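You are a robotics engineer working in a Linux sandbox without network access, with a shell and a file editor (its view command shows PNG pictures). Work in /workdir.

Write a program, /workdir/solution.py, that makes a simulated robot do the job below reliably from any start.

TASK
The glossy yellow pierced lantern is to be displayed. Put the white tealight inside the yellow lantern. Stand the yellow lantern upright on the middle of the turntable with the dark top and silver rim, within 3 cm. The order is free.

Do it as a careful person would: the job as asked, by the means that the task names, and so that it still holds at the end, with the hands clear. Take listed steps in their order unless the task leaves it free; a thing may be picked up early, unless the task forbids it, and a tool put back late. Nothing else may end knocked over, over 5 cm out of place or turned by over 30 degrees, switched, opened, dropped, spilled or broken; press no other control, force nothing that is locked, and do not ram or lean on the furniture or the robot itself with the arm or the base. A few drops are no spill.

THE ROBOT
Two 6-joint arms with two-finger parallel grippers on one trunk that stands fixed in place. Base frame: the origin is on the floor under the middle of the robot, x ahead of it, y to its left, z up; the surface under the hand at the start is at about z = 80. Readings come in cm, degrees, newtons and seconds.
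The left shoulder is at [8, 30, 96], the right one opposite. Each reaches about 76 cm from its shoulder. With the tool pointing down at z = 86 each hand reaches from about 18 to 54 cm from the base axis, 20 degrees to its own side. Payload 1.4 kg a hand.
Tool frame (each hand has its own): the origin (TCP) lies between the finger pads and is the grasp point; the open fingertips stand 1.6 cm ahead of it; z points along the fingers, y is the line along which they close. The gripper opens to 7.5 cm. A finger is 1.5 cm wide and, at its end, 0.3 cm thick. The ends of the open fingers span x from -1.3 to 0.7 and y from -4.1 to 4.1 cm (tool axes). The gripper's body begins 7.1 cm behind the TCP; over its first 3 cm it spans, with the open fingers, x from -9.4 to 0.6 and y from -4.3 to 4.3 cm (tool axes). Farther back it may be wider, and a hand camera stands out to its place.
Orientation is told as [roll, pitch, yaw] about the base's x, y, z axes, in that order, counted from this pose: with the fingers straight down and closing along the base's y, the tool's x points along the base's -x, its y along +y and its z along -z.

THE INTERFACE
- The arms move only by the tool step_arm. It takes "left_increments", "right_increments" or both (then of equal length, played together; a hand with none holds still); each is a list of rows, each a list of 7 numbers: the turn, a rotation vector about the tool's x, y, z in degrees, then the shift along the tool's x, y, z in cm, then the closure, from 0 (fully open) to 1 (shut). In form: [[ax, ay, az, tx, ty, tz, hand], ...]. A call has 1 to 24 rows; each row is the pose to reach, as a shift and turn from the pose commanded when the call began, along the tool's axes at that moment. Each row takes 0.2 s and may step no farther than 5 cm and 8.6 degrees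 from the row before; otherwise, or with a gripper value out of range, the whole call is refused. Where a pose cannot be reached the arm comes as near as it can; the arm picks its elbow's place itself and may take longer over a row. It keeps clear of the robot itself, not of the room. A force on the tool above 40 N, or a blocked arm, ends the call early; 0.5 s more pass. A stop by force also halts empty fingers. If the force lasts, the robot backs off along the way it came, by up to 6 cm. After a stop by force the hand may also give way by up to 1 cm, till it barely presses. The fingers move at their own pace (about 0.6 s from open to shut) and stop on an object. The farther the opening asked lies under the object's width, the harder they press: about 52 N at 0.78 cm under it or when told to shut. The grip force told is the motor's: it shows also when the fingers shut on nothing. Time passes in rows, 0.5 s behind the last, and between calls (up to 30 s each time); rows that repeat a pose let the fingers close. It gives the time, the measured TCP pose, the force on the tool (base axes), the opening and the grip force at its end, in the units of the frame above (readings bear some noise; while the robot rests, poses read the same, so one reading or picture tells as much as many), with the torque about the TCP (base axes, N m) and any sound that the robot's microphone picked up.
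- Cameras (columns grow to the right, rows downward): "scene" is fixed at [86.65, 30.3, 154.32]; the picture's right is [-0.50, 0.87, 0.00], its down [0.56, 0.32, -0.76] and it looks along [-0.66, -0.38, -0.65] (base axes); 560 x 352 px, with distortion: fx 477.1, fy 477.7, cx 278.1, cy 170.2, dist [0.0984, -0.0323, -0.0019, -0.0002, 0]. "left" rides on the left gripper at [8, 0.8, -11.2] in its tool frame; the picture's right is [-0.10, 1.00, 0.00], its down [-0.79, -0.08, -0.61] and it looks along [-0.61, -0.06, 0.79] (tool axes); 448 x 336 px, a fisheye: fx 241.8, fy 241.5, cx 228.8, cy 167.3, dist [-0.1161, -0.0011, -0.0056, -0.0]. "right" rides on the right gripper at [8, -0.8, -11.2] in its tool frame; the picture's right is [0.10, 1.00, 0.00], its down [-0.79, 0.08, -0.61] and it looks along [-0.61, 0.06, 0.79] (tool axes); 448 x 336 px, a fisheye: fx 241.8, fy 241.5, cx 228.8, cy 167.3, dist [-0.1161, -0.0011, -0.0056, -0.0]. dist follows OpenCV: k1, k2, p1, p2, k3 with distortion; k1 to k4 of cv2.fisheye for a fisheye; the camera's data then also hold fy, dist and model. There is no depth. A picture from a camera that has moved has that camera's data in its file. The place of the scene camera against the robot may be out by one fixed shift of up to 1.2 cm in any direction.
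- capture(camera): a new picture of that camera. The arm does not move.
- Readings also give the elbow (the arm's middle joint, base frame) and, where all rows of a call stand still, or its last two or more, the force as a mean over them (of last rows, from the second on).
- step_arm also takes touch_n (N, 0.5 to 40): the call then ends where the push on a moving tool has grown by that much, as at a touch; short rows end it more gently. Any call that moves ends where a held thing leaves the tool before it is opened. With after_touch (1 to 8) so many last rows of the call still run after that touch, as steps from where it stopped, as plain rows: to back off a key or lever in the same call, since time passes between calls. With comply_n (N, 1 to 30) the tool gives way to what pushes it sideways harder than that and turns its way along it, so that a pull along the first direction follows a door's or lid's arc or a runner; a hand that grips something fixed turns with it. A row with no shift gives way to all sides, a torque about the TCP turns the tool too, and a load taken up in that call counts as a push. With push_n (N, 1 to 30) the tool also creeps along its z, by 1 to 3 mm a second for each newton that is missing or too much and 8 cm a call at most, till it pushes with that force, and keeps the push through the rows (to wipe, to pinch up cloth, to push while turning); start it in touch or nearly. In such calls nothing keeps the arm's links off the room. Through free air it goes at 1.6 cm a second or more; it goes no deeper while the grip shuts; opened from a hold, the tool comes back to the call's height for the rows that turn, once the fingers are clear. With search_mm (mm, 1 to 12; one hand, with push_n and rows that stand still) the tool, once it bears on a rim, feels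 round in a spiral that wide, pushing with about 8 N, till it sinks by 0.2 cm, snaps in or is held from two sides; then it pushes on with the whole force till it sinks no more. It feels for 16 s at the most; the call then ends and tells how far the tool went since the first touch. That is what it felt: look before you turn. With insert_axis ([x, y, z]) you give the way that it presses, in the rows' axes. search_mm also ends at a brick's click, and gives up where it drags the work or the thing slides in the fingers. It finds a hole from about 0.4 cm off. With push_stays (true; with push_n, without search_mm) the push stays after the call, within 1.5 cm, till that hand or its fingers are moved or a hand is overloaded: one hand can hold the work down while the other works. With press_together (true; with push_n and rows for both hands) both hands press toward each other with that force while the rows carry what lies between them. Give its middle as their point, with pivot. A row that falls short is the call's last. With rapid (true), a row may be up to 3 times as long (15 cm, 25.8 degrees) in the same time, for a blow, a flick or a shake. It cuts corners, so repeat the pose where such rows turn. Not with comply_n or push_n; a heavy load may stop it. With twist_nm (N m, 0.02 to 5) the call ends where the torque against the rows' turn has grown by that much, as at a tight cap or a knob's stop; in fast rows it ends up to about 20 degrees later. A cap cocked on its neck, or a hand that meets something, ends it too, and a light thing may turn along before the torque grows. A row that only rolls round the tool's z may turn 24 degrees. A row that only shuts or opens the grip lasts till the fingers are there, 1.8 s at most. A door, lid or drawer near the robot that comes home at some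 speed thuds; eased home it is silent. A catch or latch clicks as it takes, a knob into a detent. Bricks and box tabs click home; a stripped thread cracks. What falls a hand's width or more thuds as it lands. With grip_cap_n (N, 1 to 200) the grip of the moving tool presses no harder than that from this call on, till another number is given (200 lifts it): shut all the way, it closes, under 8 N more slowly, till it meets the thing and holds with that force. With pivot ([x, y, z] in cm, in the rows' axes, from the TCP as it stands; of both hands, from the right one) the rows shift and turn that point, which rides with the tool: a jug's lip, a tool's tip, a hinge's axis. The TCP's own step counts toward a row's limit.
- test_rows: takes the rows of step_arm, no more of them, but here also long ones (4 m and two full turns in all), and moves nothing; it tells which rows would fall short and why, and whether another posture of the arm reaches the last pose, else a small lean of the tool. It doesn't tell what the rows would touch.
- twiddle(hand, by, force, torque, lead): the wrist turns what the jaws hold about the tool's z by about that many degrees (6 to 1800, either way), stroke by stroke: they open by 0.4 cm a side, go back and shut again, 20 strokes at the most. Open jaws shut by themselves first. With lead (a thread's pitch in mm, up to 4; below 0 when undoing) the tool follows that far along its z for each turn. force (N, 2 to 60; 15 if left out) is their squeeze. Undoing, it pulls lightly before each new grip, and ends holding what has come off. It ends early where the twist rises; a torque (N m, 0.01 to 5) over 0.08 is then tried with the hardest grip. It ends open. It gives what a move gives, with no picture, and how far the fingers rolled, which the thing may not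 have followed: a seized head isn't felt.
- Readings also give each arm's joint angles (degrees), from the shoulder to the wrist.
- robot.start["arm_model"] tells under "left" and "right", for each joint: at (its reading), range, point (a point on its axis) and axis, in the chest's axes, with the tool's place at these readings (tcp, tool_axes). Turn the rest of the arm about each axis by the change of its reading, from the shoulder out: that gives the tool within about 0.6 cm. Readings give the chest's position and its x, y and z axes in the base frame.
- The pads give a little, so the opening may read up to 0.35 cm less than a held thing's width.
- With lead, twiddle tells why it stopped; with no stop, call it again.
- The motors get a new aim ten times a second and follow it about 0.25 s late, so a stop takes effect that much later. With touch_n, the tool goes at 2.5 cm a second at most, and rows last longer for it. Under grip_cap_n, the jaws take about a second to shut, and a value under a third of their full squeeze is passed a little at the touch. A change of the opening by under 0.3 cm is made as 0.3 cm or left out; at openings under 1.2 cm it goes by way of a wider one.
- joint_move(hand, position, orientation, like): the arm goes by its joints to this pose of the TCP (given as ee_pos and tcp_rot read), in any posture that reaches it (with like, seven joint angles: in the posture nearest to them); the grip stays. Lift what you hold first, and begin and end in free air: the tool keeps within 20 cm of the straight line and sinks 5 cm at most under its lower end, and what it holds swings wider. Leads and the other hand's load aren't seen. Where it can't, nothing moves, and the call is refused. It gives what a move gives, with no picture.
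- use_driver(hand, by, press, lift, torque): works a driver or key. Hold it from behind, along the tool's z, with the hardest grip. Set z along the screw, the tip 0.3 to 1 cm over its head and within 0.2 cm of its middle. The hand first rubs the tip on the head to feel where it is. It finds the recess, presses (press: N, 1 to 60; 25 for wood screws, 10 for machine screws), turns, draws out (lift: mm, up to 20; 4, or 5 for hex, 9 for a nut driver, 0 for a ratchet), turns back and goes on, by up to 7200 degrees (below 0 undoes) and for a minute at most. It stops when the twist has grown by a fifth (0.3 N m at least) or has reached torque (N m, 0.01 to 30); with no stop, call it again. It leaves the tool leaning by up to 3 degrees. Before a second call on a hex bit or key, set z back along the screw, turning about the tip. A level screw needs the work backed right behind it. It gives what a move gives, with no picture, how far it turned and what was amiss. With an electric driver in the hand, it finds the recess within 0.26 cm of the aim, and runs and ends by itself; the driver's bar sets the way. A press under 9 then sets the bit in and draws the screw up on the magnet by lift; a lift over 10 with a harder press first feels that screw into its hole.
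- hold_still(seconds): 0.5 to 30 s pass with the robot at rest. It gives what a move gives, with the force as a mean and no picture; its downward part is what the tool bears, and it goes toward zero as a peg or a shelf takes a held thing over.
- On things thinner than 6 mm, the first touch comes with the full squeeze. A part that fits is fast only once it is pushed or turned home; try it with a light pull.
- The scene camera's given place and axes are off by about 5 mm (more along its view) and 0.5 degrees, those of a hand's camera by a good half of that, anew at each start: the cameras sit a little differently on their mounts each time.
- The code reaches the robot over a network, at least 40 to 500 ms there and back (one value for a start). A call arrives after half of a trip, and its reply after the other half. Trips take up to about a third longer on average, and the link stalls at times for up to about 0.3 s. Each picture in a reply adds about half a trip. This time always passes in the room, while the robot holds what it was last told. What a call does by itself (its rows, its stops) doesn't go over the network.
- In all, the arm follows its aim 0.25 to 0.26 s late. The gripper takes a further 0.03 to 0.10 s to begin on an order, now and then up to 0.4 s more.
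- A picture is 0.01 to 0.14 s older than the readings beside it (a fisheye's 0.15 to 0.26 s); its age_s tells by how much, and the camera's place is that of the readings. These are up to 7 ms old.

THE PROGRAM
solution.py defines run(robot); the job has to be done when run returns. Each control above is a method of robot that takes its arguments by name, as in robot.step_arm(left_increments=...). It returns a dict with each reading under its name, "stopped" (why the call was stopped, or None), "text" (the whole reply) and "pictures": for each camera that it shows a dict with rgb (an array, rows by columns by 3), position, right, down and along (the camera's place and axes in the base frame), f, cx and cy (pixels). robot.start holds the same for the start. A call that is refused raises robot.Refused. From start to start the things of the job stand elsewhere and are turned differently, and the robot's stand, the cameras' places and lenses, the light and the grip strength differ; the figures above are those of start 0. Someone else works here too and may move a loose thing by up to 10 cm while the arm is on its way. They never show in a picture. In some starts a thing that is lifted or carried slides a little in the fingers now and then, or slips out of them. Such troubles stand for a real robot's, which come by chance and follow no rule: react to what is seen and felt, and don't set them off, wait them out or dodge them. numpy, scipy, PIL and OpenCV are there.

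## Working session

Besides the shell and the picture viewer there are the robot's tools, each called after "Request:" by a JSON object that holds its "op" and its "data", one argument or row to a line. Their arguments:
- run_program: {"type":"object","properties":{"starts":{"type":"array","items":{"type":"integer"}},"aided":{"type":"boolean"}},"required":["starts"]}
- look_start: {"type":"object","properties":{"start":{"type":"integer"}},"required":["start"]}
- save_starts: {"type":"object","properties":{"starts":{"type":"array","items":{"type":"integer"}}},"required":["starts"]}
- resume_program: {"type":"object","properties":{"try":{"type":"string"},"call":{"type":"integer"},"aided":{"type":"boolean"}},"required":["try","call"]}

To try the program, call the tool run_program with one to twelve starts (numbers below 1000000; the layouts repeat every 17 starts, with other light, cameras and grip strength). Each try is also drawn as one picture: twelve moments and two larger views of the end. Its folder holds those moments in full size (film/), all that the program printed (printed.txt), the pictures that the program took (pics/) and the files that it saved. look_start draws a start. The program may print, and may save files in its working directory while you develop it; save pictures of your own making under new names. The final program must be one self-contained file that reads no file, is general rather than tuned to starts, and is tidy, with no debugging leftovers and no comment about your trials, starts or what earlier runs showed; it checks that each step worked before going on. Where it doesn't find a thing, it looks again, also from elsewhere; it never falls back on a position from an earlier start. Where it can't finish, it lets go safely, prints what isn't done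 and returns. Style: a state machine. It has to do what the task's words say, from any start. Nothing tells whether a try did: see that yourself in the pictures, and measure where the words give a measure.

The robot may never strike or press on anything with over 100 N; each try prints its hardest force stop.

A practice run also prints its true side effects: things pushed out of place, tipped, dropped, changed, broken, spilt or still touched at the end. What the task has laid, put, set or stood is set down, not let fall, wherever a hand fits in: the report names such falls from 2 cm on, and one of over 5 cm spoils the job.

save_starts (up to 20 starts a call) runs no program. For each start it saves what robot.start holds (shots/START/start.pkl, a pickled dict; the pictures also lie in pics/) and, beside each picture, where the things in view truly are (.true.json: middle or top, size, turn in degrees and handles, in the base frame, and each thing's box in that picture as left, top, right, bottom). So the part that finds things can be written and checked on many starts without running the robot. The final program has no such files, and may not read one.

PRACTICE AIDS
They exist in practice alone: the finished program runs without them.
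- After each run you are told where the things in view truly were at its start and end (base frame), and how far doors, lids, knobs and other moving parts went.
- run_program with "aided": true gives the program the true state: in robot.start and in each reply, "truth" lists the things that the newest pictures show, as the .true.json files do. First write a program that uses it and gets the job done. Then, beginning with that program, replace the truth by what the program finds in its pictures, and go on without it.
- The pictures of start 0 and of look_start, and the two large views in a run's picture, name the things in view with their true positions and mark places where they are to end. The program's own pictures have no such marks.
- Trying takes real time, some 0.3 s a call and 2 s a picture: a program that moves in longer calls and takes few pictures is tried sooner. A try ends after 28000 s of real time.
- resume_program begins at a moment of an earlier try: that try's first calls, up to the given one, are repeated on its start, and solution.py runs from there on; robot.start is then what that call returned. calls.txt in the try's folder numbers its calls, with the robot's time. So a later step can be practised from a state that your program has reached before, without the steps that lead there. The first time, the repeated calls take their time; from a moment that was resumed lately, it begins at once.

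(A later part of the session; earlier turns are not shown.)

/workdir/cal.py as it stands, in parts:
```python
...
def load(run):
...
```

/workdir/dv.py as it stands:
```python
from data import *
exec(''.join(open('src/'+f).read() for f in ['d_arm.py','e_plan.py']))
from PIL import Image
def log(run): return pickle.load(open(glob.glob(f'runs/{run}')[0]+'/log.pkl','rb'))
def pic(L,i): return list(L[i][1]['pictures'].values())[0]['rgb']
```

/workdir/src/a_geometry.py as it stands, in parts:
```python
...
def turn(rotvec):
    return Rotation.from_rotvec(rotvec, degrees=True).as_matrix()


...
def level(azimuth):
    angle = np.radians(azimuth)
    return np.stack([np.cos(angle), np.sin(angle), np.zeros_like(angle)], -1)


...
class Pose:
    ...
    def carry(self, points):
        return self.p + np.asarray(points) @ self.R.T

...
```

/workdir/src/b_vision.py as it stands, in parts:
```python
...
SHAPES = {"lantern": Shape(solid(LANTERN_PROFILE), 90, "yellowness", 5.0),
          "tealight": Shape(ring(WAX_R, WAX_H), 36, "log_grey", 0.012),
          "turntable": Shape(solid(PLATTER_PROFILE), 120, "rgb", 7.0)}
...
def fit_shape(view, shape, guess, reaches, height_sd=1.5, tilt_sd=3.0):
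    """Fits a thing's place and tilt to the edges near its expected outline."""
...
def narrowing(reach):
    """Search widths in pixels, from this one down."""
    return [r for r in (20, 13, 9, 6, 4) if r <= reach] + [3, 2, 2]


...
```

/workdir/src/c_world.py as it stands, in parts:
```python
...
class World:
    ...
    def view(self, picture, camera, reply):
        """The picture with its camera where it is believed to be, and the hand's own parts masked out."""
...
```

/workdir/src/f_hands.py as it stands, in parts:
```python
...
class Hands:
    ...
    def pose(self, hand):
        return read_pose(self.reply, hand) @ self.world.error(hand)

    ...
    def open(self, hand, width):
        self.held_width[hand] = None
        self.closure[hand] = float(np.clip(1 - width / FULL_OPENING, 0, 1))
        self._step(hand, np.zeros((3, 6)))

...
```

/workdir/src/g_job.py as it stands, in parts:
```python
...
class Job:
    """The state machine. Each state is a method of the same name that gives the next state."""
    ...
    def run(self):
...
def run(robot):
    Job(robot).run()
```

Request:
{"op": "run_program", "data": {
  "starts": [40,41,42,43,44,45,46,47,48]
}}

```text
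start 40: the program ran to its end; ended at 85 s after 65 calls; force stops 0; side effects: none; picture: runs/012_start40/film.png
truly, at the start (base frame, cm): tealight middle [51.7, -18.6, 80.8], turned -88.0 degrees; pierced lantern middle [43.4, -8.1, 84.5], turned 179.0 degrees; top of the turntable top [52.0, 15.0, 92.5], turned -90.0 degrees; turntable platter middle [52.0, 15.0, 91.9], turned to -0.0 degrees (shut 0.0, open 90.0); turntable base middle [52.0, 15.0, 85.1], turned -90.0 degrees; rolling pin middle [63.5, -19.0, 82.8], turned -90.0 degrees; bisque test tile middle [62.0, -47.0, 80.4], turned -90.0 degrees; stirring stick middle [40.0, -61.0, 80.2], turned -92.0 degrees; liner brush middle [48.3, -61.0, 80.5], turned -89.0 degrees; mop brush middle [45.0, -61.0, 80.5], turned -92.0 degrees; bisque test tile middle [62.0, -57.0, 80.4], turned -90.0 degrees; round brush middle [51.6, -61.0, 80.5], turned -86.0 degrees; cut-out clay disc middle [73.0, -18.0, 80.9], turned -90.0 degrees; cut-out clay disc middle [75.0, -20.0, 80.9], turned -90.0 degrees; scrap dish middle [75.0, -18.0, 81.8], turned -90.0 degrees; pierced leather-hard cup middle [77.0, -35.0, 84.5], turned -50.0 degrees
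truly, at the end (base frame, cm): tealight middle [52.0, 15.0, 93.9], turned -90.0 degrees; pierced lantern middle [51.9, 14.5, 97.0], turned -172.0 degrees; top of the turntable top [52.0, 15.0, 92.5], turned -90.0 degrees; turntable platter middle [52.0, 15.0, 91.9], turned to -0.3 degrees (shut 0.0, open 90.0); turntable base middle [52.0, 15.0, 85.1], turned -90.0 degrees; stirring stick middle [40.0, -61.0, 80.2], turned -92.0 degrees; rolling pin middle [63.5, -19.0, 82.8], turned -90.0 degrees; bisque test tile middle [62.0, -47.0, 80.4], turned -90.0 degrees; mop brush middle [45.0, -61.0, 80.5], turned -92.0 degrees; liner brush middle [48.3, -61.0, 80.5], turned -89.0 degrees
truly, parts that move: turntable platter turns from 0 (shut) to 90 (open) degrees: -0 at the start, -0.3 to 0.1 on the way, -0.3 at the end

start 41: the program ran to its end; ended at 83 s after 66 calls; force stops 0; side effects: none; picture: runs/012_start41/film.png
truly, at the start (base frame, cm): tealight middle [40.8, -19.2, 80.8], turned 86.0 degrees; pierced lantern middle [44.9, -7.0, 84.5], turned -148.0 degrees; top of the turntable top [52.0, 15.0, 92.5], turned -90.0 degrees; turntable platter middle [52.0, 15.0, 91.9], turned to -0.0 degrees (shut 0.0, open 90.0); turntable base middle [52.0, 15.0, 85.1], turned -90.0 degrees; rolling pin middle [63.5, -19.0, 82.8], turned -90.0 degrees; bisque test tile middle [62.0, -47.0, 80.4], turned -90.0 degrees; stirring stick middle [40.0, -61.0, 80.2], turned -92.0 degrees; liner brush middle [48.3, -61.0, 80.5], turned -89.0 degrees; mop brush middle [45.0, -61.0, 80.5], turned -92.0 degrees; bisque test tile middle [62.0, -57.0, 80.4], turned -90.0 degrees; round brush middle [51.6, -61.0, 80.5], turned -86.0 degrees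; pierced leather-hard cup middle [77.0, -35.0, 84.5], turned -50.0 degrees; wooden rib middle [68.0, 37.3, 80.3], turned -20.0 degrees; large ball of soft clay middle [70.0, 21.0, 83.4]; clay board middle [70.5, 15.0, 80.6], turned -88.0 degrees
truly, at the end (base frame, cm): tealight middle [53.3, 15.4, 93.9], turned 96.0 degrees; pierced lantern middle [53.0, 15.1, 97.0], turned -123.0 degrees; top of the turntable top [52.0, 15.0, 92.5], turned -89.0 degrees; turntable platter middle [52.0, 15.0, 91.9], turned to 0.7 degrees (shut 0.0, open 90.0); turntable base middle [52.0, 15.0, 85.1], turned -90.0 degrees; stirring stick middle [40.0, -61.0, 80.2], turned -92.0 degrees; rolling pin middle [63.5, -19.0, 82.8], turned -90.0 degrees; bisque test tile middle [62.0, -47.0, 80.4], turned -90.0 degrees; mop brush middle [45.0, -61.0, 80.5], turned -92.0 degrees; liner brush middle [48.3, -61.0, 80.5], turned -89.0 degrees; wooden rib middle [68.0, 37.3, 80.3], turned -20.0 degrees
truly, parts that move: turntable platter turns from 0 (shut) to 90 (open) degrees: -0 at the start, -0 to 1 on the way, 0.7 at the end

start 42: the program ran to its end; ended at 184 s after 134 calls; force stops 0; side effects: none; picture: runs/012_start42/film.png
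truly, at the start (base frame, cm): tealight middle [43.4, -15.2, 80.8], turned 154.0 degrees; pierced lantern middle [56.3, 1.6, 84.5], turned 65.0 degrees; top of the turntable top [57.0, 20.0, 92.5], turned -90.0 degrees; stirring stick middle [45.0, -56.0, 80.2], turned -92.0 degrees; turntable platter middle [57.0, 20.0, 91.9], turned to -0.0 degrees (shut 0.0, open 90.0); turntable base middle [57.0, 20.0, 85.1], turned -90.0 degrees; bisque test tile middle [67.0, -42.0, 80.4], turned -90.0 degrees; mop brush middle [50.0, -56.0, 80.5], turned -92.0 degrees; liner brush middle [53.3, -56.0, 80.5], turned -89.0 degrees; rolling pin middle [68.5, -14.0, 82.8], turned -90.0 degrees; round brush middle [56.6, -56.0, 80.5], turned -86.0 degrees; bisque test tile middle [67.0, -52.0, 80.4], turned -90.0 degrees; cut-out clay disc middle [78.0, -13.0, 80.9], turned -90.0 degrees; pierced leather-hard cup middle [82.0, -30.0, 84.5], turned -50.0 degrees; cut-out clay disc middle [80.0, -15.0, 80.9], turned -90.0 degrees; scrap dish middle [80.0, -13.0, 81.8], turned -90.0 degrees
truly, at the end (base frame, cm): tealight middle [57.7, 21.3, 93.9], turned 125.0 degrees; pierced lantern middle [57.6, 19.5, 97.0], turned 30.0 degrees; top of the turntable top [57.0, 20.0, 92.5], turned -91.0 degrees; turntable platter middle [57.0, 20.0, 91.9], turned to -1.4 degrees (shut 0.0, open 90.0); turntable base middle [57.0, 20.0, 85.1], turned -90.0 degrees; stirring stick middle [45.0, -56.0, 80.2], turned -92.0 degrees; mop brush middle [50.0, -56.0, 80.5], turned -92.0 degrees; liner brush middle [53.3, -56.0, 80.5], turned -89.0 degrees; bisque test tile middle [67.0, -42.0, 80.4], turned -90.0 degrees
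truly, parts that move: turntable platter turns from 0 (shut) to 90 (open) degrees: -0 at the start, -1.4 to -0 on the way, -1.4 at the end
The lantern has slid in the fingers; taking it anew.

start 43: the program ran to its end; ended at 138 s after 107 calls; force stops 0; side effects: none; picture: runs/012_start43/film.png
truly, at the start (base frame, cm): tealight middle [39.3, -38.1, 80.8], turned 11.0 degrees; pierced lantern middle [48.3, -8.4, 84.5], turned 91.0 degrees; top of the turntable top [52.0, 10.0, 92.5], turned -90.0 degrees; turntable platter middle [52.0, 10.0, 91.9], turned to -0.0 degrees (shut 0.0, open 90.0); turntable base middle [52.0, 10.0, 85.1], turned -90.0 degrees; rolling pin middle [63.5, -24.0, 82.8], turned -90.0 degrees; bisque test tile middle [62.0, -52.0, 80.4], turned -90.0 degrees; large ball of soft clay middle [70.0, 16.0, 83.4]; scrap dish middle [75.0, -23.0, 81.8], turned -90.0 degrees; stirring stick middle [40.0, -66.0, 80.2], turned -92.0 degrees; cordless drill middle [70.8, 49.9, 89.3], turned 10.0 degrees; clay board middle [70.5, 10.0, 80.6], turned -88.0 degrees; drill direction selector middle [71.8, 50.5, 93.2], slid to 0.4 (shut -0.4, open 0.4); pierced leather-hard cup middle [77.0, -40.0, 84.5], turned -50.0 degrees; liner brush middle [48.3, -66.0, 80.5], turned -89.0 degrees; mop brush middle [45.0, -66.0, 80.5], turned -92.0 degrees
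truly, at the end (base frame, cm): tealight middle [53.0, 11.0, 93.9], turned 82.0 degrees; pierced lantern middle [52.3, 10.2, 97.0], turned 144.0 degrees; top of the turntable top [52.0, 10.0, 92.5], turned -98.0 degrees; turntable platter middle [52.0, 10.0, 91.9], turned to -7.7 degrees (shut 0.0, open 90.0); turntable base middle [52.0, 10.0, 85.1], turned -90.0 degrees; rolling pin middle [63.5, -24.0, 82.8], turned -90.0 degrees; wooden rib middle [68.0, 32.3, 80.3], turned -20.0 degrees; bisque test tile middle [62.0, -52.0, 80.4], turned -90.0 degrees
truly, parts that move: turntable platter turns from 0 (shut) to 90 (open) degrees: -0 at the start, -7.7 to -0 on the way, -7.7 at the end; drill direction selector slides from -4 (shut) to 4 (open) mm: 4 at the start, 4 to 4 on the way, 4 at the end; drill trigger slides from 0 (shut) to 8 (open) mm: -0 at the start, -0 to -0 on the way, -0 at the end; drill clutch ring turns from 0 (shut) to 320 (open) degrees: 320.4 at the start, 320.4 to 320.4 on the way, 320.4 at the end; water spray bottle trigger turns from 0 (shut) to 20 (open) degrees: -0 at the start, -0 to -0 on the way, -0 at the end
The tealight is not where it was; looking for it.

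start 44: the program ran to its end; ended at 145 s after 96 calls; force stops 0; side effects: none; picture: runs/012_start44/film.png
truly, at the start (base frame, cm): tealight middle [53.2, -26.3, 80.8], turned 117.0 degrees; pierced lantern middle [44.8, -8.1, 84.5], turned -65.0 degrees; top of the turntable top [52.0, 10.0, 92.5], turned -90.0 degrees; turntable platter middle [52.0, 10.0, 91.9], turned to -0.0 degrees (shut 0.0, open 90.0); turntable base middle [52.0, 10.0, 85.1], turned -90.0 degrees; rolling pin middle [63.5, -24.0, 82.8], turned -90.0 degrees; wooden rib middle [68.0, 32.3, 80.3], turned -20.0 degrees; bisque test tile middle [62.0, -52.0, 80.4], turned -90.0 degrees; large ball of soft clay middle [70.0, 16.0, 83.4]; cut-out clay disc middle [73.0, -23.0, 80.9], turned -90.0 degrees; cut-out clay disc middle [75.0, -25.0, 80.9], turned -90.0 degrees; scrap dish middle [75.0, -23.0, 81.8], turned -90.0 degrees; stirring stick middle [40.0, -66.0, 80.2], turned -92.0 degrees; cut-out clay disc middle [75.0, -21.0, 80.9], turned -90.0 degrees; cordless drill middle [70.8, 49.9, 89.3], turned 10.0 degrees; clay board middle [70.5, 10.0, 80.6], turned -88.0 degrees
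truly, at the end (base frame, cm): tealight middle [52.6, 10.6, 93.9], turned 176.0 degrees; pierced lantern middle [52.5, 10.1, 97.0], turned -1.0 degrees; top of the turntable top [52.0, 10.0, 92.5], turned -90.0 degrees; turntable platter middle [52.0, 10.0, 91.9], turned to 0.4 degrees (shut 0.0, open 90.0); turntable base middle [52.0, 10.0, 85.1], turned -90.0 degrees; rolling pin middle [63.5, -24.0, 82.8], turned -90.0 degrees; wooden rib middle [68.0, 32.3, 80.3], turned -20.0 degrees
truly, parts that move: turntable platter turns from 0 (shut) to 90 (open) degrees: -0 at the start, -0 to 0.4 on the way, 0.4 at the end; drill trigger slides from 0 (shut) to 8 (open) mm: -0 at the start, -0 to -0 on the way, -0 at the end; drill clutch ring turns from 0 (shut) to 320 (open) degrees: 320.4 at the start, 320.4 to 320.4 on the way, 320.4 at the end

start 45: the program ran to its end; ended at 94 s after 65 calls; force stops 0; side effects: none; picture: runs/012_start45/film.png
truly, at the start (base frame, cm): tealight middle [37.4, -18.9, 80.8], turned -31.0 degrees; pierced lantern middle [39.6, -5.4, 84.5], turned 102.0 degrees; top of the turntable top [52.0, 20.0, 92.5], turned -90.0 degrees; turntable platter middle [52.0, 20.0, 91.9], turned to -0.0 degrees (shut 0.0, open 90.0); turntable base middle [52.0, 20.0, 85.1], turned -90.0 degrees; bisque test tile middle [62.0, -42.0, 80.4], turned -90.0 degrees; stirring stick middle [40.0, -56.0, 80.2], turned -92.0 degrees; liner brush middle [48.3, -56.0, 80.5], turned -89.0 degrees; mop brush middle [45.0, -56.0, 80.5], turned -92.0 degrees; rolling pin middle [63.5, -14.0, 82.8], turned -90.0 degrees; round brush middle [51.6, -56.0, 80.5], turned -86.0 degrees; bisque test tile middle [62.0, -52.0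, 80.4], turned -90.0 degrees; pierced leather-hard cup middle [77.0, -30.0, 84.5], turned -50.0 degrees; scrap dish middle [75.0, -13.0, 81.8], turned -90.0 degrees; large ball of soft clay middle [70.0, 26.0, 83.4]; wooden rib middle [68.0, 42.3, 80.3], turned -20.0 degrees
truly, at the end (base frame, cm): tealight middle [51.9, 20.8, 93.9], turned 42.0 degrees; pierced lantern middle [51.8, 20.5, 97.0], turned 137.0 degrees; top of the turntable top [52.0, 20.0, 92.5], turned -94.0 degrees; turntable platter middle [52.0, 20.0, 91.9], turned to -3.5 degrees (shut 0.0, open 90.0); turntable base middle [52.0, 20.0, 85.1], turned -90.0 degrees; stirring stick middle [40.0, -56.0, 80.2], turned -92.0 degrees; mop brush middle [45.0, -56.0, 80.5], turned -92.0 degrees; bisque test tile middle [62.0, -42.0, 80.4], turned -90.0 degrees; liner brush middle [48.3, -56.0, 80.5], turned -89.0 degrees; rolling pin middle [63.5, -14.0, 82.8], turned -90.0 degrees; round brush middle [51.6, -56.0, 80.5], turned -86.0 degrees; bisque test tile middle [62.0, -52.0, 80.4], turned -90.0 degrees; large ball of soft clay middle [70.0, 26.0, 83.4]
truly, parts that move: turntable platter turns from 0 (shut) to 90 (open) degrees: -0 at the start, -3.5 to -0 on the way, -3.5 at the end; drill direction selector slides from -4 (shut) to 4 (open) mm: 4 at the start, 4 to 4 on the way, 4 at the end

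start 46: the program ran to its end; ended at 201 s after 137 calls; force stops 0; side effects: none; picture: runs/012_start46/film.png
truly, at the start (base frame, cm): tealight middle [54.7, -15.9, 80.8], turned 118.0 degrees; pierced lantern middle [51.5, 1.9, 84.5], turned -65.0 degrees; top of the turntable top [57.0, 20.0, 92.5], turned -90.0 degrees; stirring stick middle [45.0, -56.0, 80.2], turned -92.0 degrees; turntable platter middle [57.0, 20.0, 91.9], turned to -0.0 degrees (shut 0.0, open 90.0); turntable base middle [57.0, 20.0, 85.1], turned -90.0 degrees; bisque test tile middle [67.0, -42.0, 80.4], turned -90.0 degrees; mop brush middle [50.0, -56.0, 80.5], turned -92.0 degrees; liner brush middle [53.3, -56.0, 80.5], turned -89.0 degrees; rolling pin middle [68.5, -14.0, 82.8], turned -90.0 degrees; round brush middle [56.6, -56.0, 80.5], turned -86.0 degrees; bisque test tile middle [67.0, -52.0, 80.4], turned -90.0 degrees; pierced leather-hard cup middle [82.0, -30.0, 84.5], turned -50.0 degrees; scrap dish middle [80.0, -13.0, 81.8], turned -90.0 degrees; wooden rib middle [73.0, 42.3, 80.3], turned -20.0 degrees; large ball of soft clay middle [75.0, 26.0, 83.4]
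truly, at the end (base frame, cm): tealight middle [58.2, 20.0, 93.9], turned 129.0 degrees; pierced lantern middle [57.9, 19.8, 97.0], turned -80.0 degrees; top of the turntable top [57.0, 20.0, 92.5], turned -92.0 degrees; turntable platter middle [57.0, 20.0, 91.9], turned to -1.9 degrees (shut 0.0, open 90.0); turntable base middle [57.0, 20.0, 85.1], turned -90.0 degrees; stirring stick middle [45.0, -56.0, 80.2], turned -92.0 degrees; mop brush middle [50.0, -56.0, 80.5], turned -92.0 degrees; liner brush middle [53.3, -56.0, 80.5], turned -89.0 degrees
truly, parts that move: turntable platter turns from 0 (shut) to 90 (open) degrees: -0 at the start, -1.9 to -0 on the way, -1.9 at the end

start 47: the program ran to its end; ended at 100 s after 80 calls; force stops 0; side effects: none; picture: runs/012_start47/film.png
truly, at the start (base frame, cm): tealight middle [43.2, -37.4, 80.8], turned -101.0 degrees; pierced lantern middle [46.2, -15.3, 84.5], turned -96.0 degrees; top of the turntable top [57.0, 10.0, 92.5], turned -90.0 degrees; stirring stick middle [45.0, -66.0, 80.2], turned -92.0 degrees; turntable platter middle [57.0, 10.0, 91.9], turned to -0.0 degrees (shut 0.0, open 90.0); turntable base middle [57.0, 10.0, 85.1], turned -90.0 degrees; mop brush middle [50.0, -66.0, 80.5], turned -92.0 degrees; liner brush middle [53.3, -66.0, 80.5], turned -89.0 degrees; wooden rib middle [73.0, 32.3, 80.3], turned -20.0 degrees; large ball of soft clay middle [75.0, 16.0, 83.4]; cordless drill middle [75.8, 49.9, 89.3], turned 10.0 degrees; clay board middle [75.5, 10.0, 80.6], turned -88.0 degrees; bisque test tile middle [67.0, -62.0, 80.4], turned -90.0 degrees; bisque test tile middle [67.0, -52.0, 80.4], turned -90.0 degrees; drill trigger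 middle [78.7, 50.4, 91.5], slid to -0.0 (shut 0.0, open 0.8); small ball of soft clay middle [76.0, 4.5, 83.1]
truly, at the end (base frame, cm): tealight middle [58.1, 10.0, 93.9], turned -20.0 degrees; pierced lantern middle [57.5, 9.4, 97.0], turned -68.0 degrees; top of the turntable top [57.0, 10.0, 92.5], turned -83.0 degrees; turntable platter middle [57.0, 10.0, 91.9], turned to 7.1 degrees (shut 0.0, open 90.0); turntable base middle [57.0, 10.0, 85.1], turned -90.0 degrees; rolling pin middle [68.5, -24.0, 82.8], turned -90.0 degrees
truly, parts that move: turntable platter turns from 0 (shut) to 90 (open) degrees: -0 at the start, -0 to 7.1 on the way, 7.1 at the end; drill trigger slides from 0 (shut) to 8 (open) mm: -0 at the start, -0 to -0 on the way, -0 at the end; drill clutch ring turns from 0 (shut) to 320 (open) degrees: 320.4 at the start, 320.4 to 320.4 on the way, 320.4 at the end; drill direction selector slides from -4 (shut) to 4 (open) mm: 4 at the start, 4 to 4 on the way, 4 at the end
The tealight is not where it was; looking for it.

start 48: the program ran to its end; ended at 183 s after 118 calls; force stops 0; side effects: none; picture: runs/012_start48/film.png
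truly, at the start (base frame, cm): tealight middle [47.2, -27.2, 80.8], turned -24.0 degrees; pierced lantern middle [48.4, -3.2, 84.5], turned -169.0 degrees; top of the turntable top [57.0, 15.0, 92.5], turned -90.0 degrees; turntable platter middle [57.0, 15.0, 91.9], turned to -0.0 degrees (shut 0.0, open 90.0); rolling pin middle [68.5, -19.0, 82.8], turned -90.0 degrees; turntable base middle [57.0, 15.0, 85.1], turned -90.0 degrees; stirring stick middle [45.0, -61.0, 80.2], turned -92.0 degrees; bisque test tile middle [67.0, -47.0, 80.4], turned -90.0 degrees; mop brush middle [50.0, -61.0, 80.5], turned -92.0 degrees; liner brush middle [53.3, -61.0, 80.5], turned -89.0 degrees; round brush middle [56.6, -61.0, 80.5], turned -86.0 degrees; bisque test tile middle [67.0, -57.0, 80.4], turned -90.0 degrees; cut-out clay disc middle [78.0, -18.0, 80.9], turned -90.0 degrees; cut-out clay disc middle [80.0, -20.0, 80.9], turned -90.0 degrees; scrap dish middle [80.0, -18.0, 81.8], turned -90.0 degrees; pierced leather-hard cup middle [82.0, -35.0, 84.5], turned -50.0 degrees
truly, at the end (base frame, cm): tealight middle [58.2, 15.6, 93.9], turned 54.0 degrees; pierced lantern middle [58.3, 14.7, 97.0], turned -112.0 degrees; top of the turntable top [57.0, 15.0, 92.5], turned -77.0 degrees; turntable platter middle [57.0, 15.0, 91.9], turned to 12.7 degrees (shut 0.0, open 90.0); turntable base middle [57.0, 15.0, 85.1], turned -90.0 degrees; stirring stick middle [45.0, -61.0, 80.2], turned -92.0 degrees; rolling pin middle [68.5, -19.0, 82.8], turned -90.0 degrees
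truly, parts that move: turntable platter turns from 0 (shut) to 90 (open) degrees: -0 at the start, -0 to 13.4 on the way, 12.7 at the end; drill clutch ring turns from 0 (shut) to 320 (open) degrees: 320.4 at the start, 320.4 to 320.4 on the way, 320.4 at the end; drill direction selector slides from -4 (shut) to 4 (open) mm: 4 at the start, 4 to 4 on the way, 4 at the end; drill trigger slides from 0 (shut) to 8 (open) mm: -0 at the start, -0 to -0 on the way, -0 at the end
The lantern is not where it was; looking for it.
```

```bash
cd /workdir; python3 summ.py 012; grep -l 'EXC' runs/012_*/dev.txt; awk 'length>120{print FILENAME": "FNR}' src/*.py
```

```text
012_start40 SU [r20 2.8] TAT PUT CHT pale13/28 SU [l40 3.4] TAL 1.02 LIL 0.27 0.02 PUL 0.78 CHL
012_start41 SU [r20 3.1] TAT PUT CHT pale13/28 SU [l45 2.7] TAL 0.28 LIL 0.32 0.04 PUL 0.32 CHL
012_start42 SU [r45 2.8] TAL 0.66 SHL 0.06 0.03 SU [r24 3.4] TAT PUT CHT pale11/22 SU [l45 2.8] TAL 1.44 LIL 0.03 1.86 PUB 0.02 SU [l45 2.8] TAL 0.52 LIL 0.01 0.01 PUL 0.35 CHL
012_start43 SU [r20 3.0] TAL 0.69 SHL 0.02 0.63 SU [r20 3.2] TAT [r20 3.3] TAT SU [r20 3.3] TAT PUT CHT pale12/28 SU [l40 2.8] TAL 0.21 LIL 0.04 0.03 PUL 0.06 CHL
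012_start44 SU [r20 3.1] TAL 0.43 SHL 0.02 0.12 SU [r20 3.7] TAT PUT CHT pale14/28 SU [l45 2.9] TAL 0.08 LIL 0.01 0.02 PUL 0.06 CHL
012_start45 SU [r20 3.2] TAT PUT CHT pale12/28 SU [l35 3.3] TAL 0.58 LIL 0.02 0.10 PUL 0.13 CHL
012_start46 SU [r40 3.1] TAL 1.02 SHL 0.02 0.02 SU [r24 2.9] TAT PUT CHT pale11/17 SU [l50 2.2] TAL 0.56 LIL 0.22 0.03 PUL 1.49 CHL SU [l50 3.0] TAL 0.71 LIL 0.05 0.05 PUL 0.04 CHL
012_start47 SU [r20 5.3] TAT SU [r20 5.3] TAT PUT CHT pale12/28 SU [l50 1.7] TAL 0.78 LIL 0.02 0.07 PUL 0.33 CHL
012_start48 SU [r25 3.1] TAL SU [r24 3.2] TAT PUT CHT pale12/22 SU [r20 3.0] TAL 0.53 SHL 0.03 0.13 SU [l50 2.1] TAL 1.00 LIL 0.52 0.06 PUL 0.07 CHL
src/c_world.py: 138
src/e_plan.py: 96
src/e_plan.py: 110
src/g_job.py: 164
```

View /workdir/runs/012_start48/film.png

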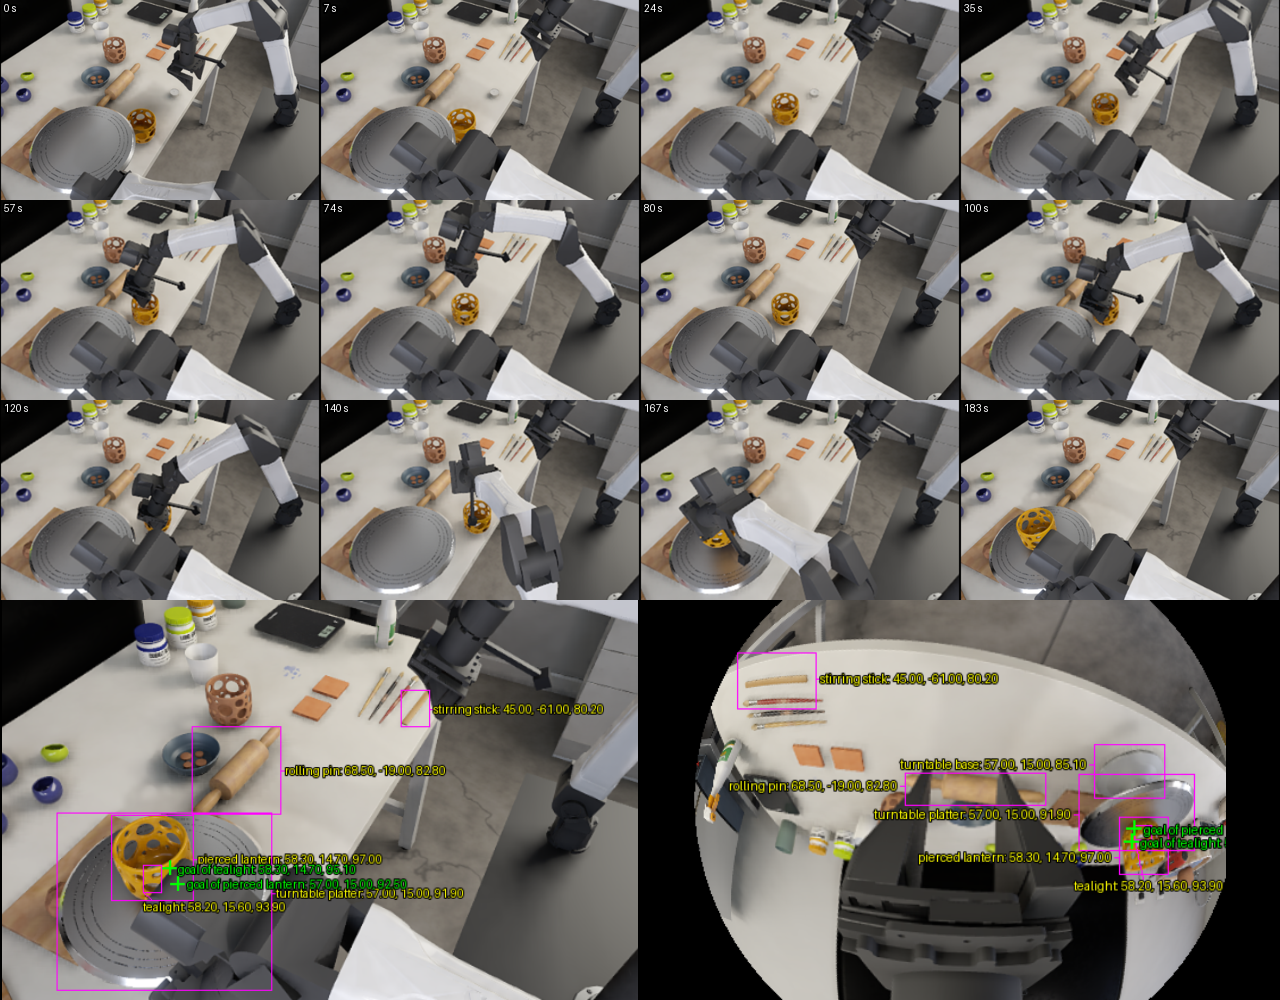

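```bash
cd /workdir; awk '/== PUT_LANTERN/{c++} c==1' runs/012_start46/dev.txt | cut -c1-200 | head -48
```

```text
== PUT_LANTERN
91 l 16 [-1.86 23.88 -1.27  1.  ]  -> [57.88, 14.12, 103.94] [-10.2, -52.6, -3.4] F [-10.7, 2.2, -7.2] w 0.86 57.9   t 140.0 
     miss [-0.55 -0.48  1.1 ] [ 1.31 -0.78 -1.  ]
92 capture left log 92 
     saw err [-1.29 -0.49  0.    0.88  1.7  -1.19 -0.77 -0.01  0.    0.03 -0.01 -0.01  0.04]
== in_hand slid 1.49 [4.69 5.24 3.86] mid [ 58.28  19.85 101.14] w 0.86 T [57.44 20.28 80.16]
93 l 5 [2.6  0.46 0.91 1.  ]  -> [57.3, 14.53, 100.67] [-7.7, -50.8, -5.0] F [-0.2, -0.2, -3.2] w 0.86 57.6   t 142.2 
     miss [ 0.18  0.05 -0.64] [ 0.14  1.17 -0.4 ]
94 l 4 [ 0.73 -0.02  0.36  1.  ]  -> [57.39, 14.59, 100.17] [-7.5, -52.2, -4.9] F [5.9, -1.8, 0.6] w 0.86 57.9   t 143.8 
     miss [0.27 0.11 0.28] [-0.16 -0.22 -0.25]
95 l 4 [ 0.8 -0.1  0.3  1. ]  -> [57.49, 14.45, 100.21] [-7.4, -53.8, -5.0] F [5.3, -1.0, 2.8] w 0.86 58.0   t 145.4 
     miss [ 0.39 -0.03  0.82] [-0.22 -1.8   0.06]
96 l 1 [-0.48 -0.05 -0.35  1.  ]  -> [57.48, 14.45, 100.23] [-7.4, -53.7, -5.0] F [0.7, 0.2, -3.1] w 0.86 57.7   t 146.3 
     miss [-0.01 -0.   -0.58] [ 0.    0.1  -0.01]
97 l 3 [0.   0.   0.   0.54]  -> [57.6, 14.41, 100.49] [-7.6, -54.3, -4.8] F [1.4, -0.1, -0.9] w 3.46 0.3   t 147.9 
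98 l 10 [-4.71 -0.45 -3.36  0.54]  -> [57.53, 14.47, 106.83] [-7.8, -55.1, -4.6] F [-6.6, 2.8, -5.5] w 3.46 0.1   t 150.7 
     miss [-0.02  0.04  0.53] [ 0.03 -0.81  0.01]
== CHECK_LANTERN
99 capture left log 99 
     saw lantern [58.04 18.95 92.67] 0.61/0.70; err [-1.43 -0.5   0.    0.86  1.87 -1.15 -0.92 -0.16  0.25  0.2   0.01  0.07  0.02]
100 l 12 [ 15.21   9.22 -22.19   0.54]  -> [33.15, 28.62, 106.67] [-0.2, -25.2, -4.8] F [1.7, -1.4, 0.6] w 3.46 0.1   t 154.3 
     miss [ 0.09 -0.85  0.22] [ 0.59 -0.76 -0.38]
101 capture left log 101 
     saw turntable [57.17 20.5  80.1 ] 0.64/0.78; lantern [58.43 18.75 92.79] 0.40/0.40; err [-1.4  -0.47  0.    1.09  1.27 -1.33 -0.98  0.09 -0.71  0.21 -0.48 -0.2   0.08]
102 capture scene log 102 
     saw turntable [57.02 20.41 80.2 ] 0.96/1.00; lantern [58.8  18.32 92.56] 0.93/1.00; err [-0.21  0.12  0.58  0.53  0.74  0.21]
== SURVEY
103 capture scene log 103 
     saw turntable [57.03 20.32 80.2 ] 0.94/1.00; lantern [58.93 18.   92.71] 0.89/1.00; err [-0.26  0.08  0.55  0.57  0.66  0.31]
104 capture right log 104 
     saw turntable [57.03 20.28 80.18] 0.82/1.00; lantern [58.87 18.04 92.73] 0.99/1.00; err [ 0.3   0.59  0.   -0.55  1.53  1.65 -3.71  0.15  0.04  0.27  0.07  0.03 -0.05]
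105 capture left log 105 
     saw turntable [57.   20.25 80.19] 0.61/0.78; lantern [58.84 18.11 92.7 ] 0.39/0.39; err [-1.06 -0.37  0.    1.26  0.87 -1.34 -1.07  0.12 -0.73  0.34 -0.45 -0.24  0.15]
== CHOOSE
== plan TAKE_LANTERN left tilt 50 take -27 put -11 room 3.0 side -1 [57.   20.25 92.69]
== TAKE_LANTERN
106 l 3 [0.   0.   0.   0.39]  -> [33.09, 28.63, 106.72] [-0.2, -25.3, -4.8] F [2.0, -1.1, 1.7] w 4.56 0.1   t 158.6 
107 l 13 [-25.   -12.89   9.49   0.39]  -> [58.26, 13.74, 109.05] [-6.0, -50.7, -20.7] F [-1.1, 1.2, -0.5] w 4.56 0.1   t 162.1 
     miss [-0.31  0.75  0.34] [-0.39 -0.12 -0.28]
108 capture left log 108 
     saw lantern [58.73 18.18 92.68] 0.52/0.58; err [-1.07 -0.46  0.    1.37  0.78 -1.33 -1.1   0.03 -0.21  0.16 -0.31 -0.02  0.15]
109 l 3 [ 1.81 -0.58  2.23  0.39]  -> [58.66, 12.7, 105.15] [-6.2, -49.6, -21.4] F [12.3, -2.2, 5.0] w 4.56 0.0   t 163.9 
     miss [ 0.14 -0.07 -1.15] [ 0.25  1.47 -0.12]
110 l 2 [-0.77 -0.08 -0.87  0.39]  -> [58.48, 12.72, 106.18] [-5.7, -51.2, -21.8] F [-0.7, 0.7, -1.9] w 4.56 0.1   t 165.1 
     miss [-0.03 -0.05 -0.13] [ 0.02 -0.08  0.34]
111 capture left log 111 
     saw lantern [58.66 18.22 92.68] 0.49/0.67; err [-1.08 -0.42  0.    1.31  0.9  -1.31 -1.08  0.08  0.1   0.13 -0.31  0.01  0.26]
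112 l 2 [1.32 0.14 0.86 0.39]  -> [58.3, 12.76, 104.73] [-5.9, -51.4, -21.5] F [8.8, -1.7, 3.3] w 4.56 0.1   t 166.8 
```

```bash
cd /workdir; cat replay.py | head -60; cat data.py | head -30; cat t_replay.py | head -60
```

```text
"""replays the vision of a logged run with the current sources"""
from dv import *
def views(run):
    L=log(run); w=World(L[0][1]); s=int(run.split('start')[1]); T=truth(s%17)
    for i,(tag,r,rep) in enumerate(L):
        if tag.startswith('cap'):
            cam=tag.split()[1]; yield i,cam,w,w.view(r['pictures'][cam],cam,rep),r,T
def true_of(r,name):
    for t in r.get('truth',[]):
        if t['name']==NM[name]: return np.array(t['centre'])
def draw(view,seen,shape,k=2):
    im=cv2.resize(np.clip(view.rgb,0,255).astype(np.uint8),None,fx=k,fy=k,interpolation=cv2.INTER_CUBIC)
    if seen:
        pts=shape.outline(seen.pose.inverse().carry(view.pose.p))
        for p in view.project(seen.pose.carry(pts)): cv2.circle(im,tuple(((p+.5)*k).astype(int)),1,(0,0,255),-1)
        for p in seen.edges: cv2.circle(im,tuple(((p+.5)*k).astype(int)),1,(255,0,0),-1)
    return im
import pickle, json, time, sys, glob
from zoom import sheet
import os
exec(''.join(open('src/'+f).read() for f in ['a_geometry.py','b_vision.py','c_world.py']))
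np.set_printoptions(precision=2, suppress=True, linewidth=200)
NM={'lantern':'pierced lantern','tealight':'tealight','turntable':'turntable base'}
def truth(s):
    T={}
    for c in ['scene','left','right']:
        for t in json.load(open(f'shots/{s}/pics/000_{c}.true.json'))['things']: T.setdefault(t['name'],t)
    return {n:np.array(T[NM[n]]['centre'][:2]+[80.]) for n in NM}
def calibrated(st,T,seq):
    """views with camera errors learnt from the true lantern and turntable"""
    w=World(st); out=[]
    for n in NM: w.assume(n,T[n],sd=.05,height_sd=.05)
    for rnd in range(2):
        for cam,pic,rep in seq:
            v=w.view(pic,cam,rep); w.observe(v,['turntable','lantern'])
            for n in NM: w.assume(n,T[n],sd=.05,height_sd=.05)
            if rnd: out.append(v)
    return out
def dataset():
    if os.path.exists('my/ds.pkl'): return pickle.load(open('my/ds.pkl','rb'))
    D=[]
    def pack(tag,T,seq,st):
        for (cam,pic,rep),v in zip(seq,calibrated(st,T,seq)): D.append((tag,cam,pic,v.pose.p,v.pose.R,v.usable,T))
    for s in range(37):
        st=pickle.load(open(f'shots/{s}/start.pkl','rb'))
        pack(f's{s}',truth(s),[(c,st['pictures'][c],st) for c in ('scene','right')],st)
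    for run in sorted(glob.glob('runs/003_*')):
"""all captures of logged runs; compare with the truth"""
from replay import *
from multiprocessing import Pool
def one(run):
    out=[]; L=log(run); st=L[0][1]; w=World(st); T=truth(int(run.split('start')[1])%17); washeld=False
    w.observe(w.view(st['pictures']['scene'],'scene',st),['turntable','lantern'])
    for i,(tag,r,rep) in enumerate(L[:125]):
        if not tag.startswith('cap'): continue
        w.follow(rep)
        cam=tag.split()[1]; v=w.view(r['pictures'][cam],cam,rep); c=true_of(r,'lantern')
        held=any(rep[h+'_gripper_width']<2.0 for h in HANDS)
        if held: washeld=True; continue
        far=cam=='scene' or rep[cam+'_ee_pos'][2]>102
        names=['turntable','lantern'] if far else ['lantern']
        if c is not None and washeld: w.assume('lantern',[c[0]+.5,c[1]-.5,80 if c[2]<90 else 92.5],sd=1); washeld=False
        before=w['lantern']
        f=w.observe(v,names)
        for n in names:
            t=T['turntable'] if n=='turntable' else c
            s=f.get(n)
            out.append((run,i,cam,n,None if not s or t is None else (gap(s.pose.p,t),gap(w[n],t),s.matched,s.in_view,np.degrees(np.arccos(s.pose.R[2,2])),np.linalg.norm(s.pose.p-before) if n=='lantern' and not far and s.in_view>.6 else np.nan),t is not None))
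    return out
if __name__=='__main__':
    runs=[d[5:] for a in sys.argv[1:] for d in sorted(glob.glob(f'runs/{a}_*'))]
    R=sum(Pool(2).map(one,runs),[]); pickle.dump(R,open('my/rep.pkl','wb'))
    for n in ('lantern','turntable'):
        for cam in ('scene','right','left'):
            X=[r for r in R if r[3]==n and r[2]==cam and r[5]]; A=np.array([r[4] for r in X if r[4]])
            print(n,cam,len(X),'found',len(A),'seen err',A[:,0].max().round(1),'est err',np.percentile(A[:,1],[50,90,100]),'ratio',np.percentile(A[:,2]/A[:,3],[0,2,10,50]),'tilt',A[:,4].max().round(1),'innov',np.nanpercentile(np.r_[A[:,5],0],[50,90,100]))
    for r in R:
        if r[4] and (r[4][1]>1.6 or r[4][0]>3.5 or r[4][5]>1.5): print(r[:4],r[4] and np.array(r[4]))
```

```bash
cd /workdir; cat > t_tilt.py <<'E'
from replay import *
exec(''.join(open('src/'+f).read() for f in ['f_hands.py','g_job.py']))
from multiprocessing import Pool
class End(BaseException): pass
class Fake:
    class Refused(Exception): pass
    def __init__(s,L): s.L=L; s.i=0; s.start=L[0][1]
    def nxt(s,tag):
        s.i+=1
        if s.i>=len(s.L) or s.L[s.i][0]!=tag: raise End()
        return s.L[s.i][1]
    def capture(s,camera): return s.nxt('cap '+camera)
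    def step_arm(s,**k): return s.nxt('step_arm')
def one(run):
    L=log(run); rb=Fake(L); out=[]
    import builtins; builtins.print=lambda *a,**k:None
    class J(Job):
        ON_MIDDLE=2.0
        def watch_lantern(self,others=()):
            r=Job.watch_lantern(self,others)
            hand=self.load.plan.hand; rep=L[rb.i][1]
            w=copy.deepcopy(self.world); v=w.view(rep['pictures'][hand],hand,self.hands.reply)
            g=self.hands.pose(hand)@self.load.in_hand
            t=[t for t in rep.get('truth',[]) if t['name']=='pierced lantern']
            res=[]
            best=None
            for a in [None,0,90,180,270]:
                gg=g if a is None else Pose(g.carry([0,0,4.5])-turn(8*level(a))@g.R@[0,0,4.5],turn(8*level(a))@g.R)
                s=fit_shape(v,SHAPES['lantern'],gg,narrowing(9),tilt_sd=8.)
                if best is None or s.matched>best.matched: best=s
            s0=fit_shape(v,SHAPES['lantern'],g,narrowing(4),tilt_sd=.1)
            if t: out.append((run,rb.i,t[0]['tilt'],np.degrees(np.arccos(g.R[2,2])),np.degrees(np.arccos(best.pose.R[2,2])),s0.matched,best.matched,best.in_view,*(g.carry([0,0,4.5])-t[0]['centre']),*(best.pose.carry([0,0,4.5])-t[0]['centre']),*np.degrees(best.pose.R[:2,2])))
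            return r
    try: J(rb).run()
    except End: pass
    return out
if __name__=='__main__':
    P=print
    runs=[d[5:] for a in sys.argv[1:] for d in sorted(glob.glob(f'runs/{a}_*'))]
    R=sum(Pool(4).map(one,runs),[])
    for r in R:
        if r[2]>=6 or r[4]>8: P(r[0],r[1],'true',r[2],np.array(r[3:]))
    A=np.array([r[2:] for r in R]); P(len(A),'rms tilt err fixed',np.sqrt(((A[:,0]-A[:,1])**2).mean()),'free',np.sqrt(((A[:,0]-A[:,2])**2).mean()))
E
nproc; time python3 t_tilt.py 010
```

```text
2
010_start11 46 true 1 [ 0.11  8.73  0.46  0.53  0.84 -0.59 -0.76 -0.34 -0.54 -0.89 -0.4   1.64 -8.54]
010_start11 48 true 7 [ 3.29  8.56  0.41  0.59  0.73 -0.55 -0.81 -0.42 -0.55 -0.46  0.02  7.72  3.63]
010_start11 49 true 7 [ 3.31  8.49  0.42  0.59  0.72 -0.54 -0.8  -0.38 -0.52 -0.49  0.01  7.45  4.01]
010_start11 71 true 1 [ 0.11  8.08  0.54  0.61  0.86 -0.32 -0.74 -0.35 -0.29 -0.9  -0.45  0.33 -8.04]
010_start11 73 true 4 [  3.49  11.65   0.54   0.61   0.86  -0.3   -0.7   -0.25  -0.29  -0.84  -0.33   2.74 -11.24]
010_start12 67 true 2 [ 4.77  8.48  0.53  0.58  0.74  0.4  -0.03 -0.27  0.42 -0.03 -0.29  7.69 -3.49]
010_start13 84 true 14 [  1.22  15.78   0.43   0.58   0.76   1.18   0.37  -0.48   0.84   0.52  -0.27 -14.56   5.54]
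010_start2 79 true 11 [ 0.92 13.15  0.39  0.68  0.79  1.3   0.26 -0.36  0.88  0.64  0.05 -9.14  9.3 ]
010_start2 80 true 11 [ 0.93 13.08  0.28  0.67  0.79  0.68  0.93  0.49  0.85  0.64  0.06 -9.02  9.32]
010_start2 117 true 7 [ 0.65  2.53  0.48  0.62  0.87  1.22  0.27 -0.69  0.97  0.92 -0.07 -2.53  0.06]
010_start2 118 true 7 [ 0.66  9.46  0.52  0.71  0.76  1.2   0.27 -0.69  0.98  0.94 -0.12 -1.89  9.23]
010_start2 151 true 7 [ 0.38  3.4   0.52  0.64  0.84  1.1   0.6  -0.32  1.07  0.55 -0.36 -2.81 -1.91]
010_start2 153 true 11 [ 1.31  4.14  0.44  0.57  0.88  1.19  0.73 -1.23  0.74  1.01 -0.83 -4.06 -0.78]
010_start4 52 true 7 [ 0.74  7.59  0.44  0.6   0.76  0.04 -0.04 -0.22 -0.07  0.08 -0.09 -2.43  7.17]
010_start4 54 true 7 [ 1.34  7.7   0.53  0.6   0.72 -0.04  0.15 -0.46 -0.44  0.22 -0.14 -7.17  2.73]
010_start5 81 true 3 [ 0.18  8.16  0.43  0.53  0.66  0.22  1.32 -0.22  0.21  1.41 -0.18  5.78  5.71]
010_start5 85 true 4 [ 1.22  8.05  0.46  0.57  0.74  0.47  1.36 -0.16  0.49  1.45 -0.14  1.38  7.91]
010_start5 87 true 7 [ 2.92  9.11  0.49  0.57  0.74 -0.58  2.48 -0.32 -0.65  2.58 -0.27 -2.64  8.68]
010_start7 58 true 3 [ 4.26  8.78  0.4   0.48  0.66  0.92 -0.18  0.08  1.11 -0.35 -0.17  5.01 -7.17]
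010_start7 62 true 9 [ 1.38  1.53  0.52  0.51  0.66  1.33  0.27 -0.47  1.25  0.29 -0.41 -0.21  1.51]
71 rms tilt err fixed 3.8732378104937935 free 3.132760461028222
real	0m43.644s
user	1m23.231s
sys	0m1.312s
```

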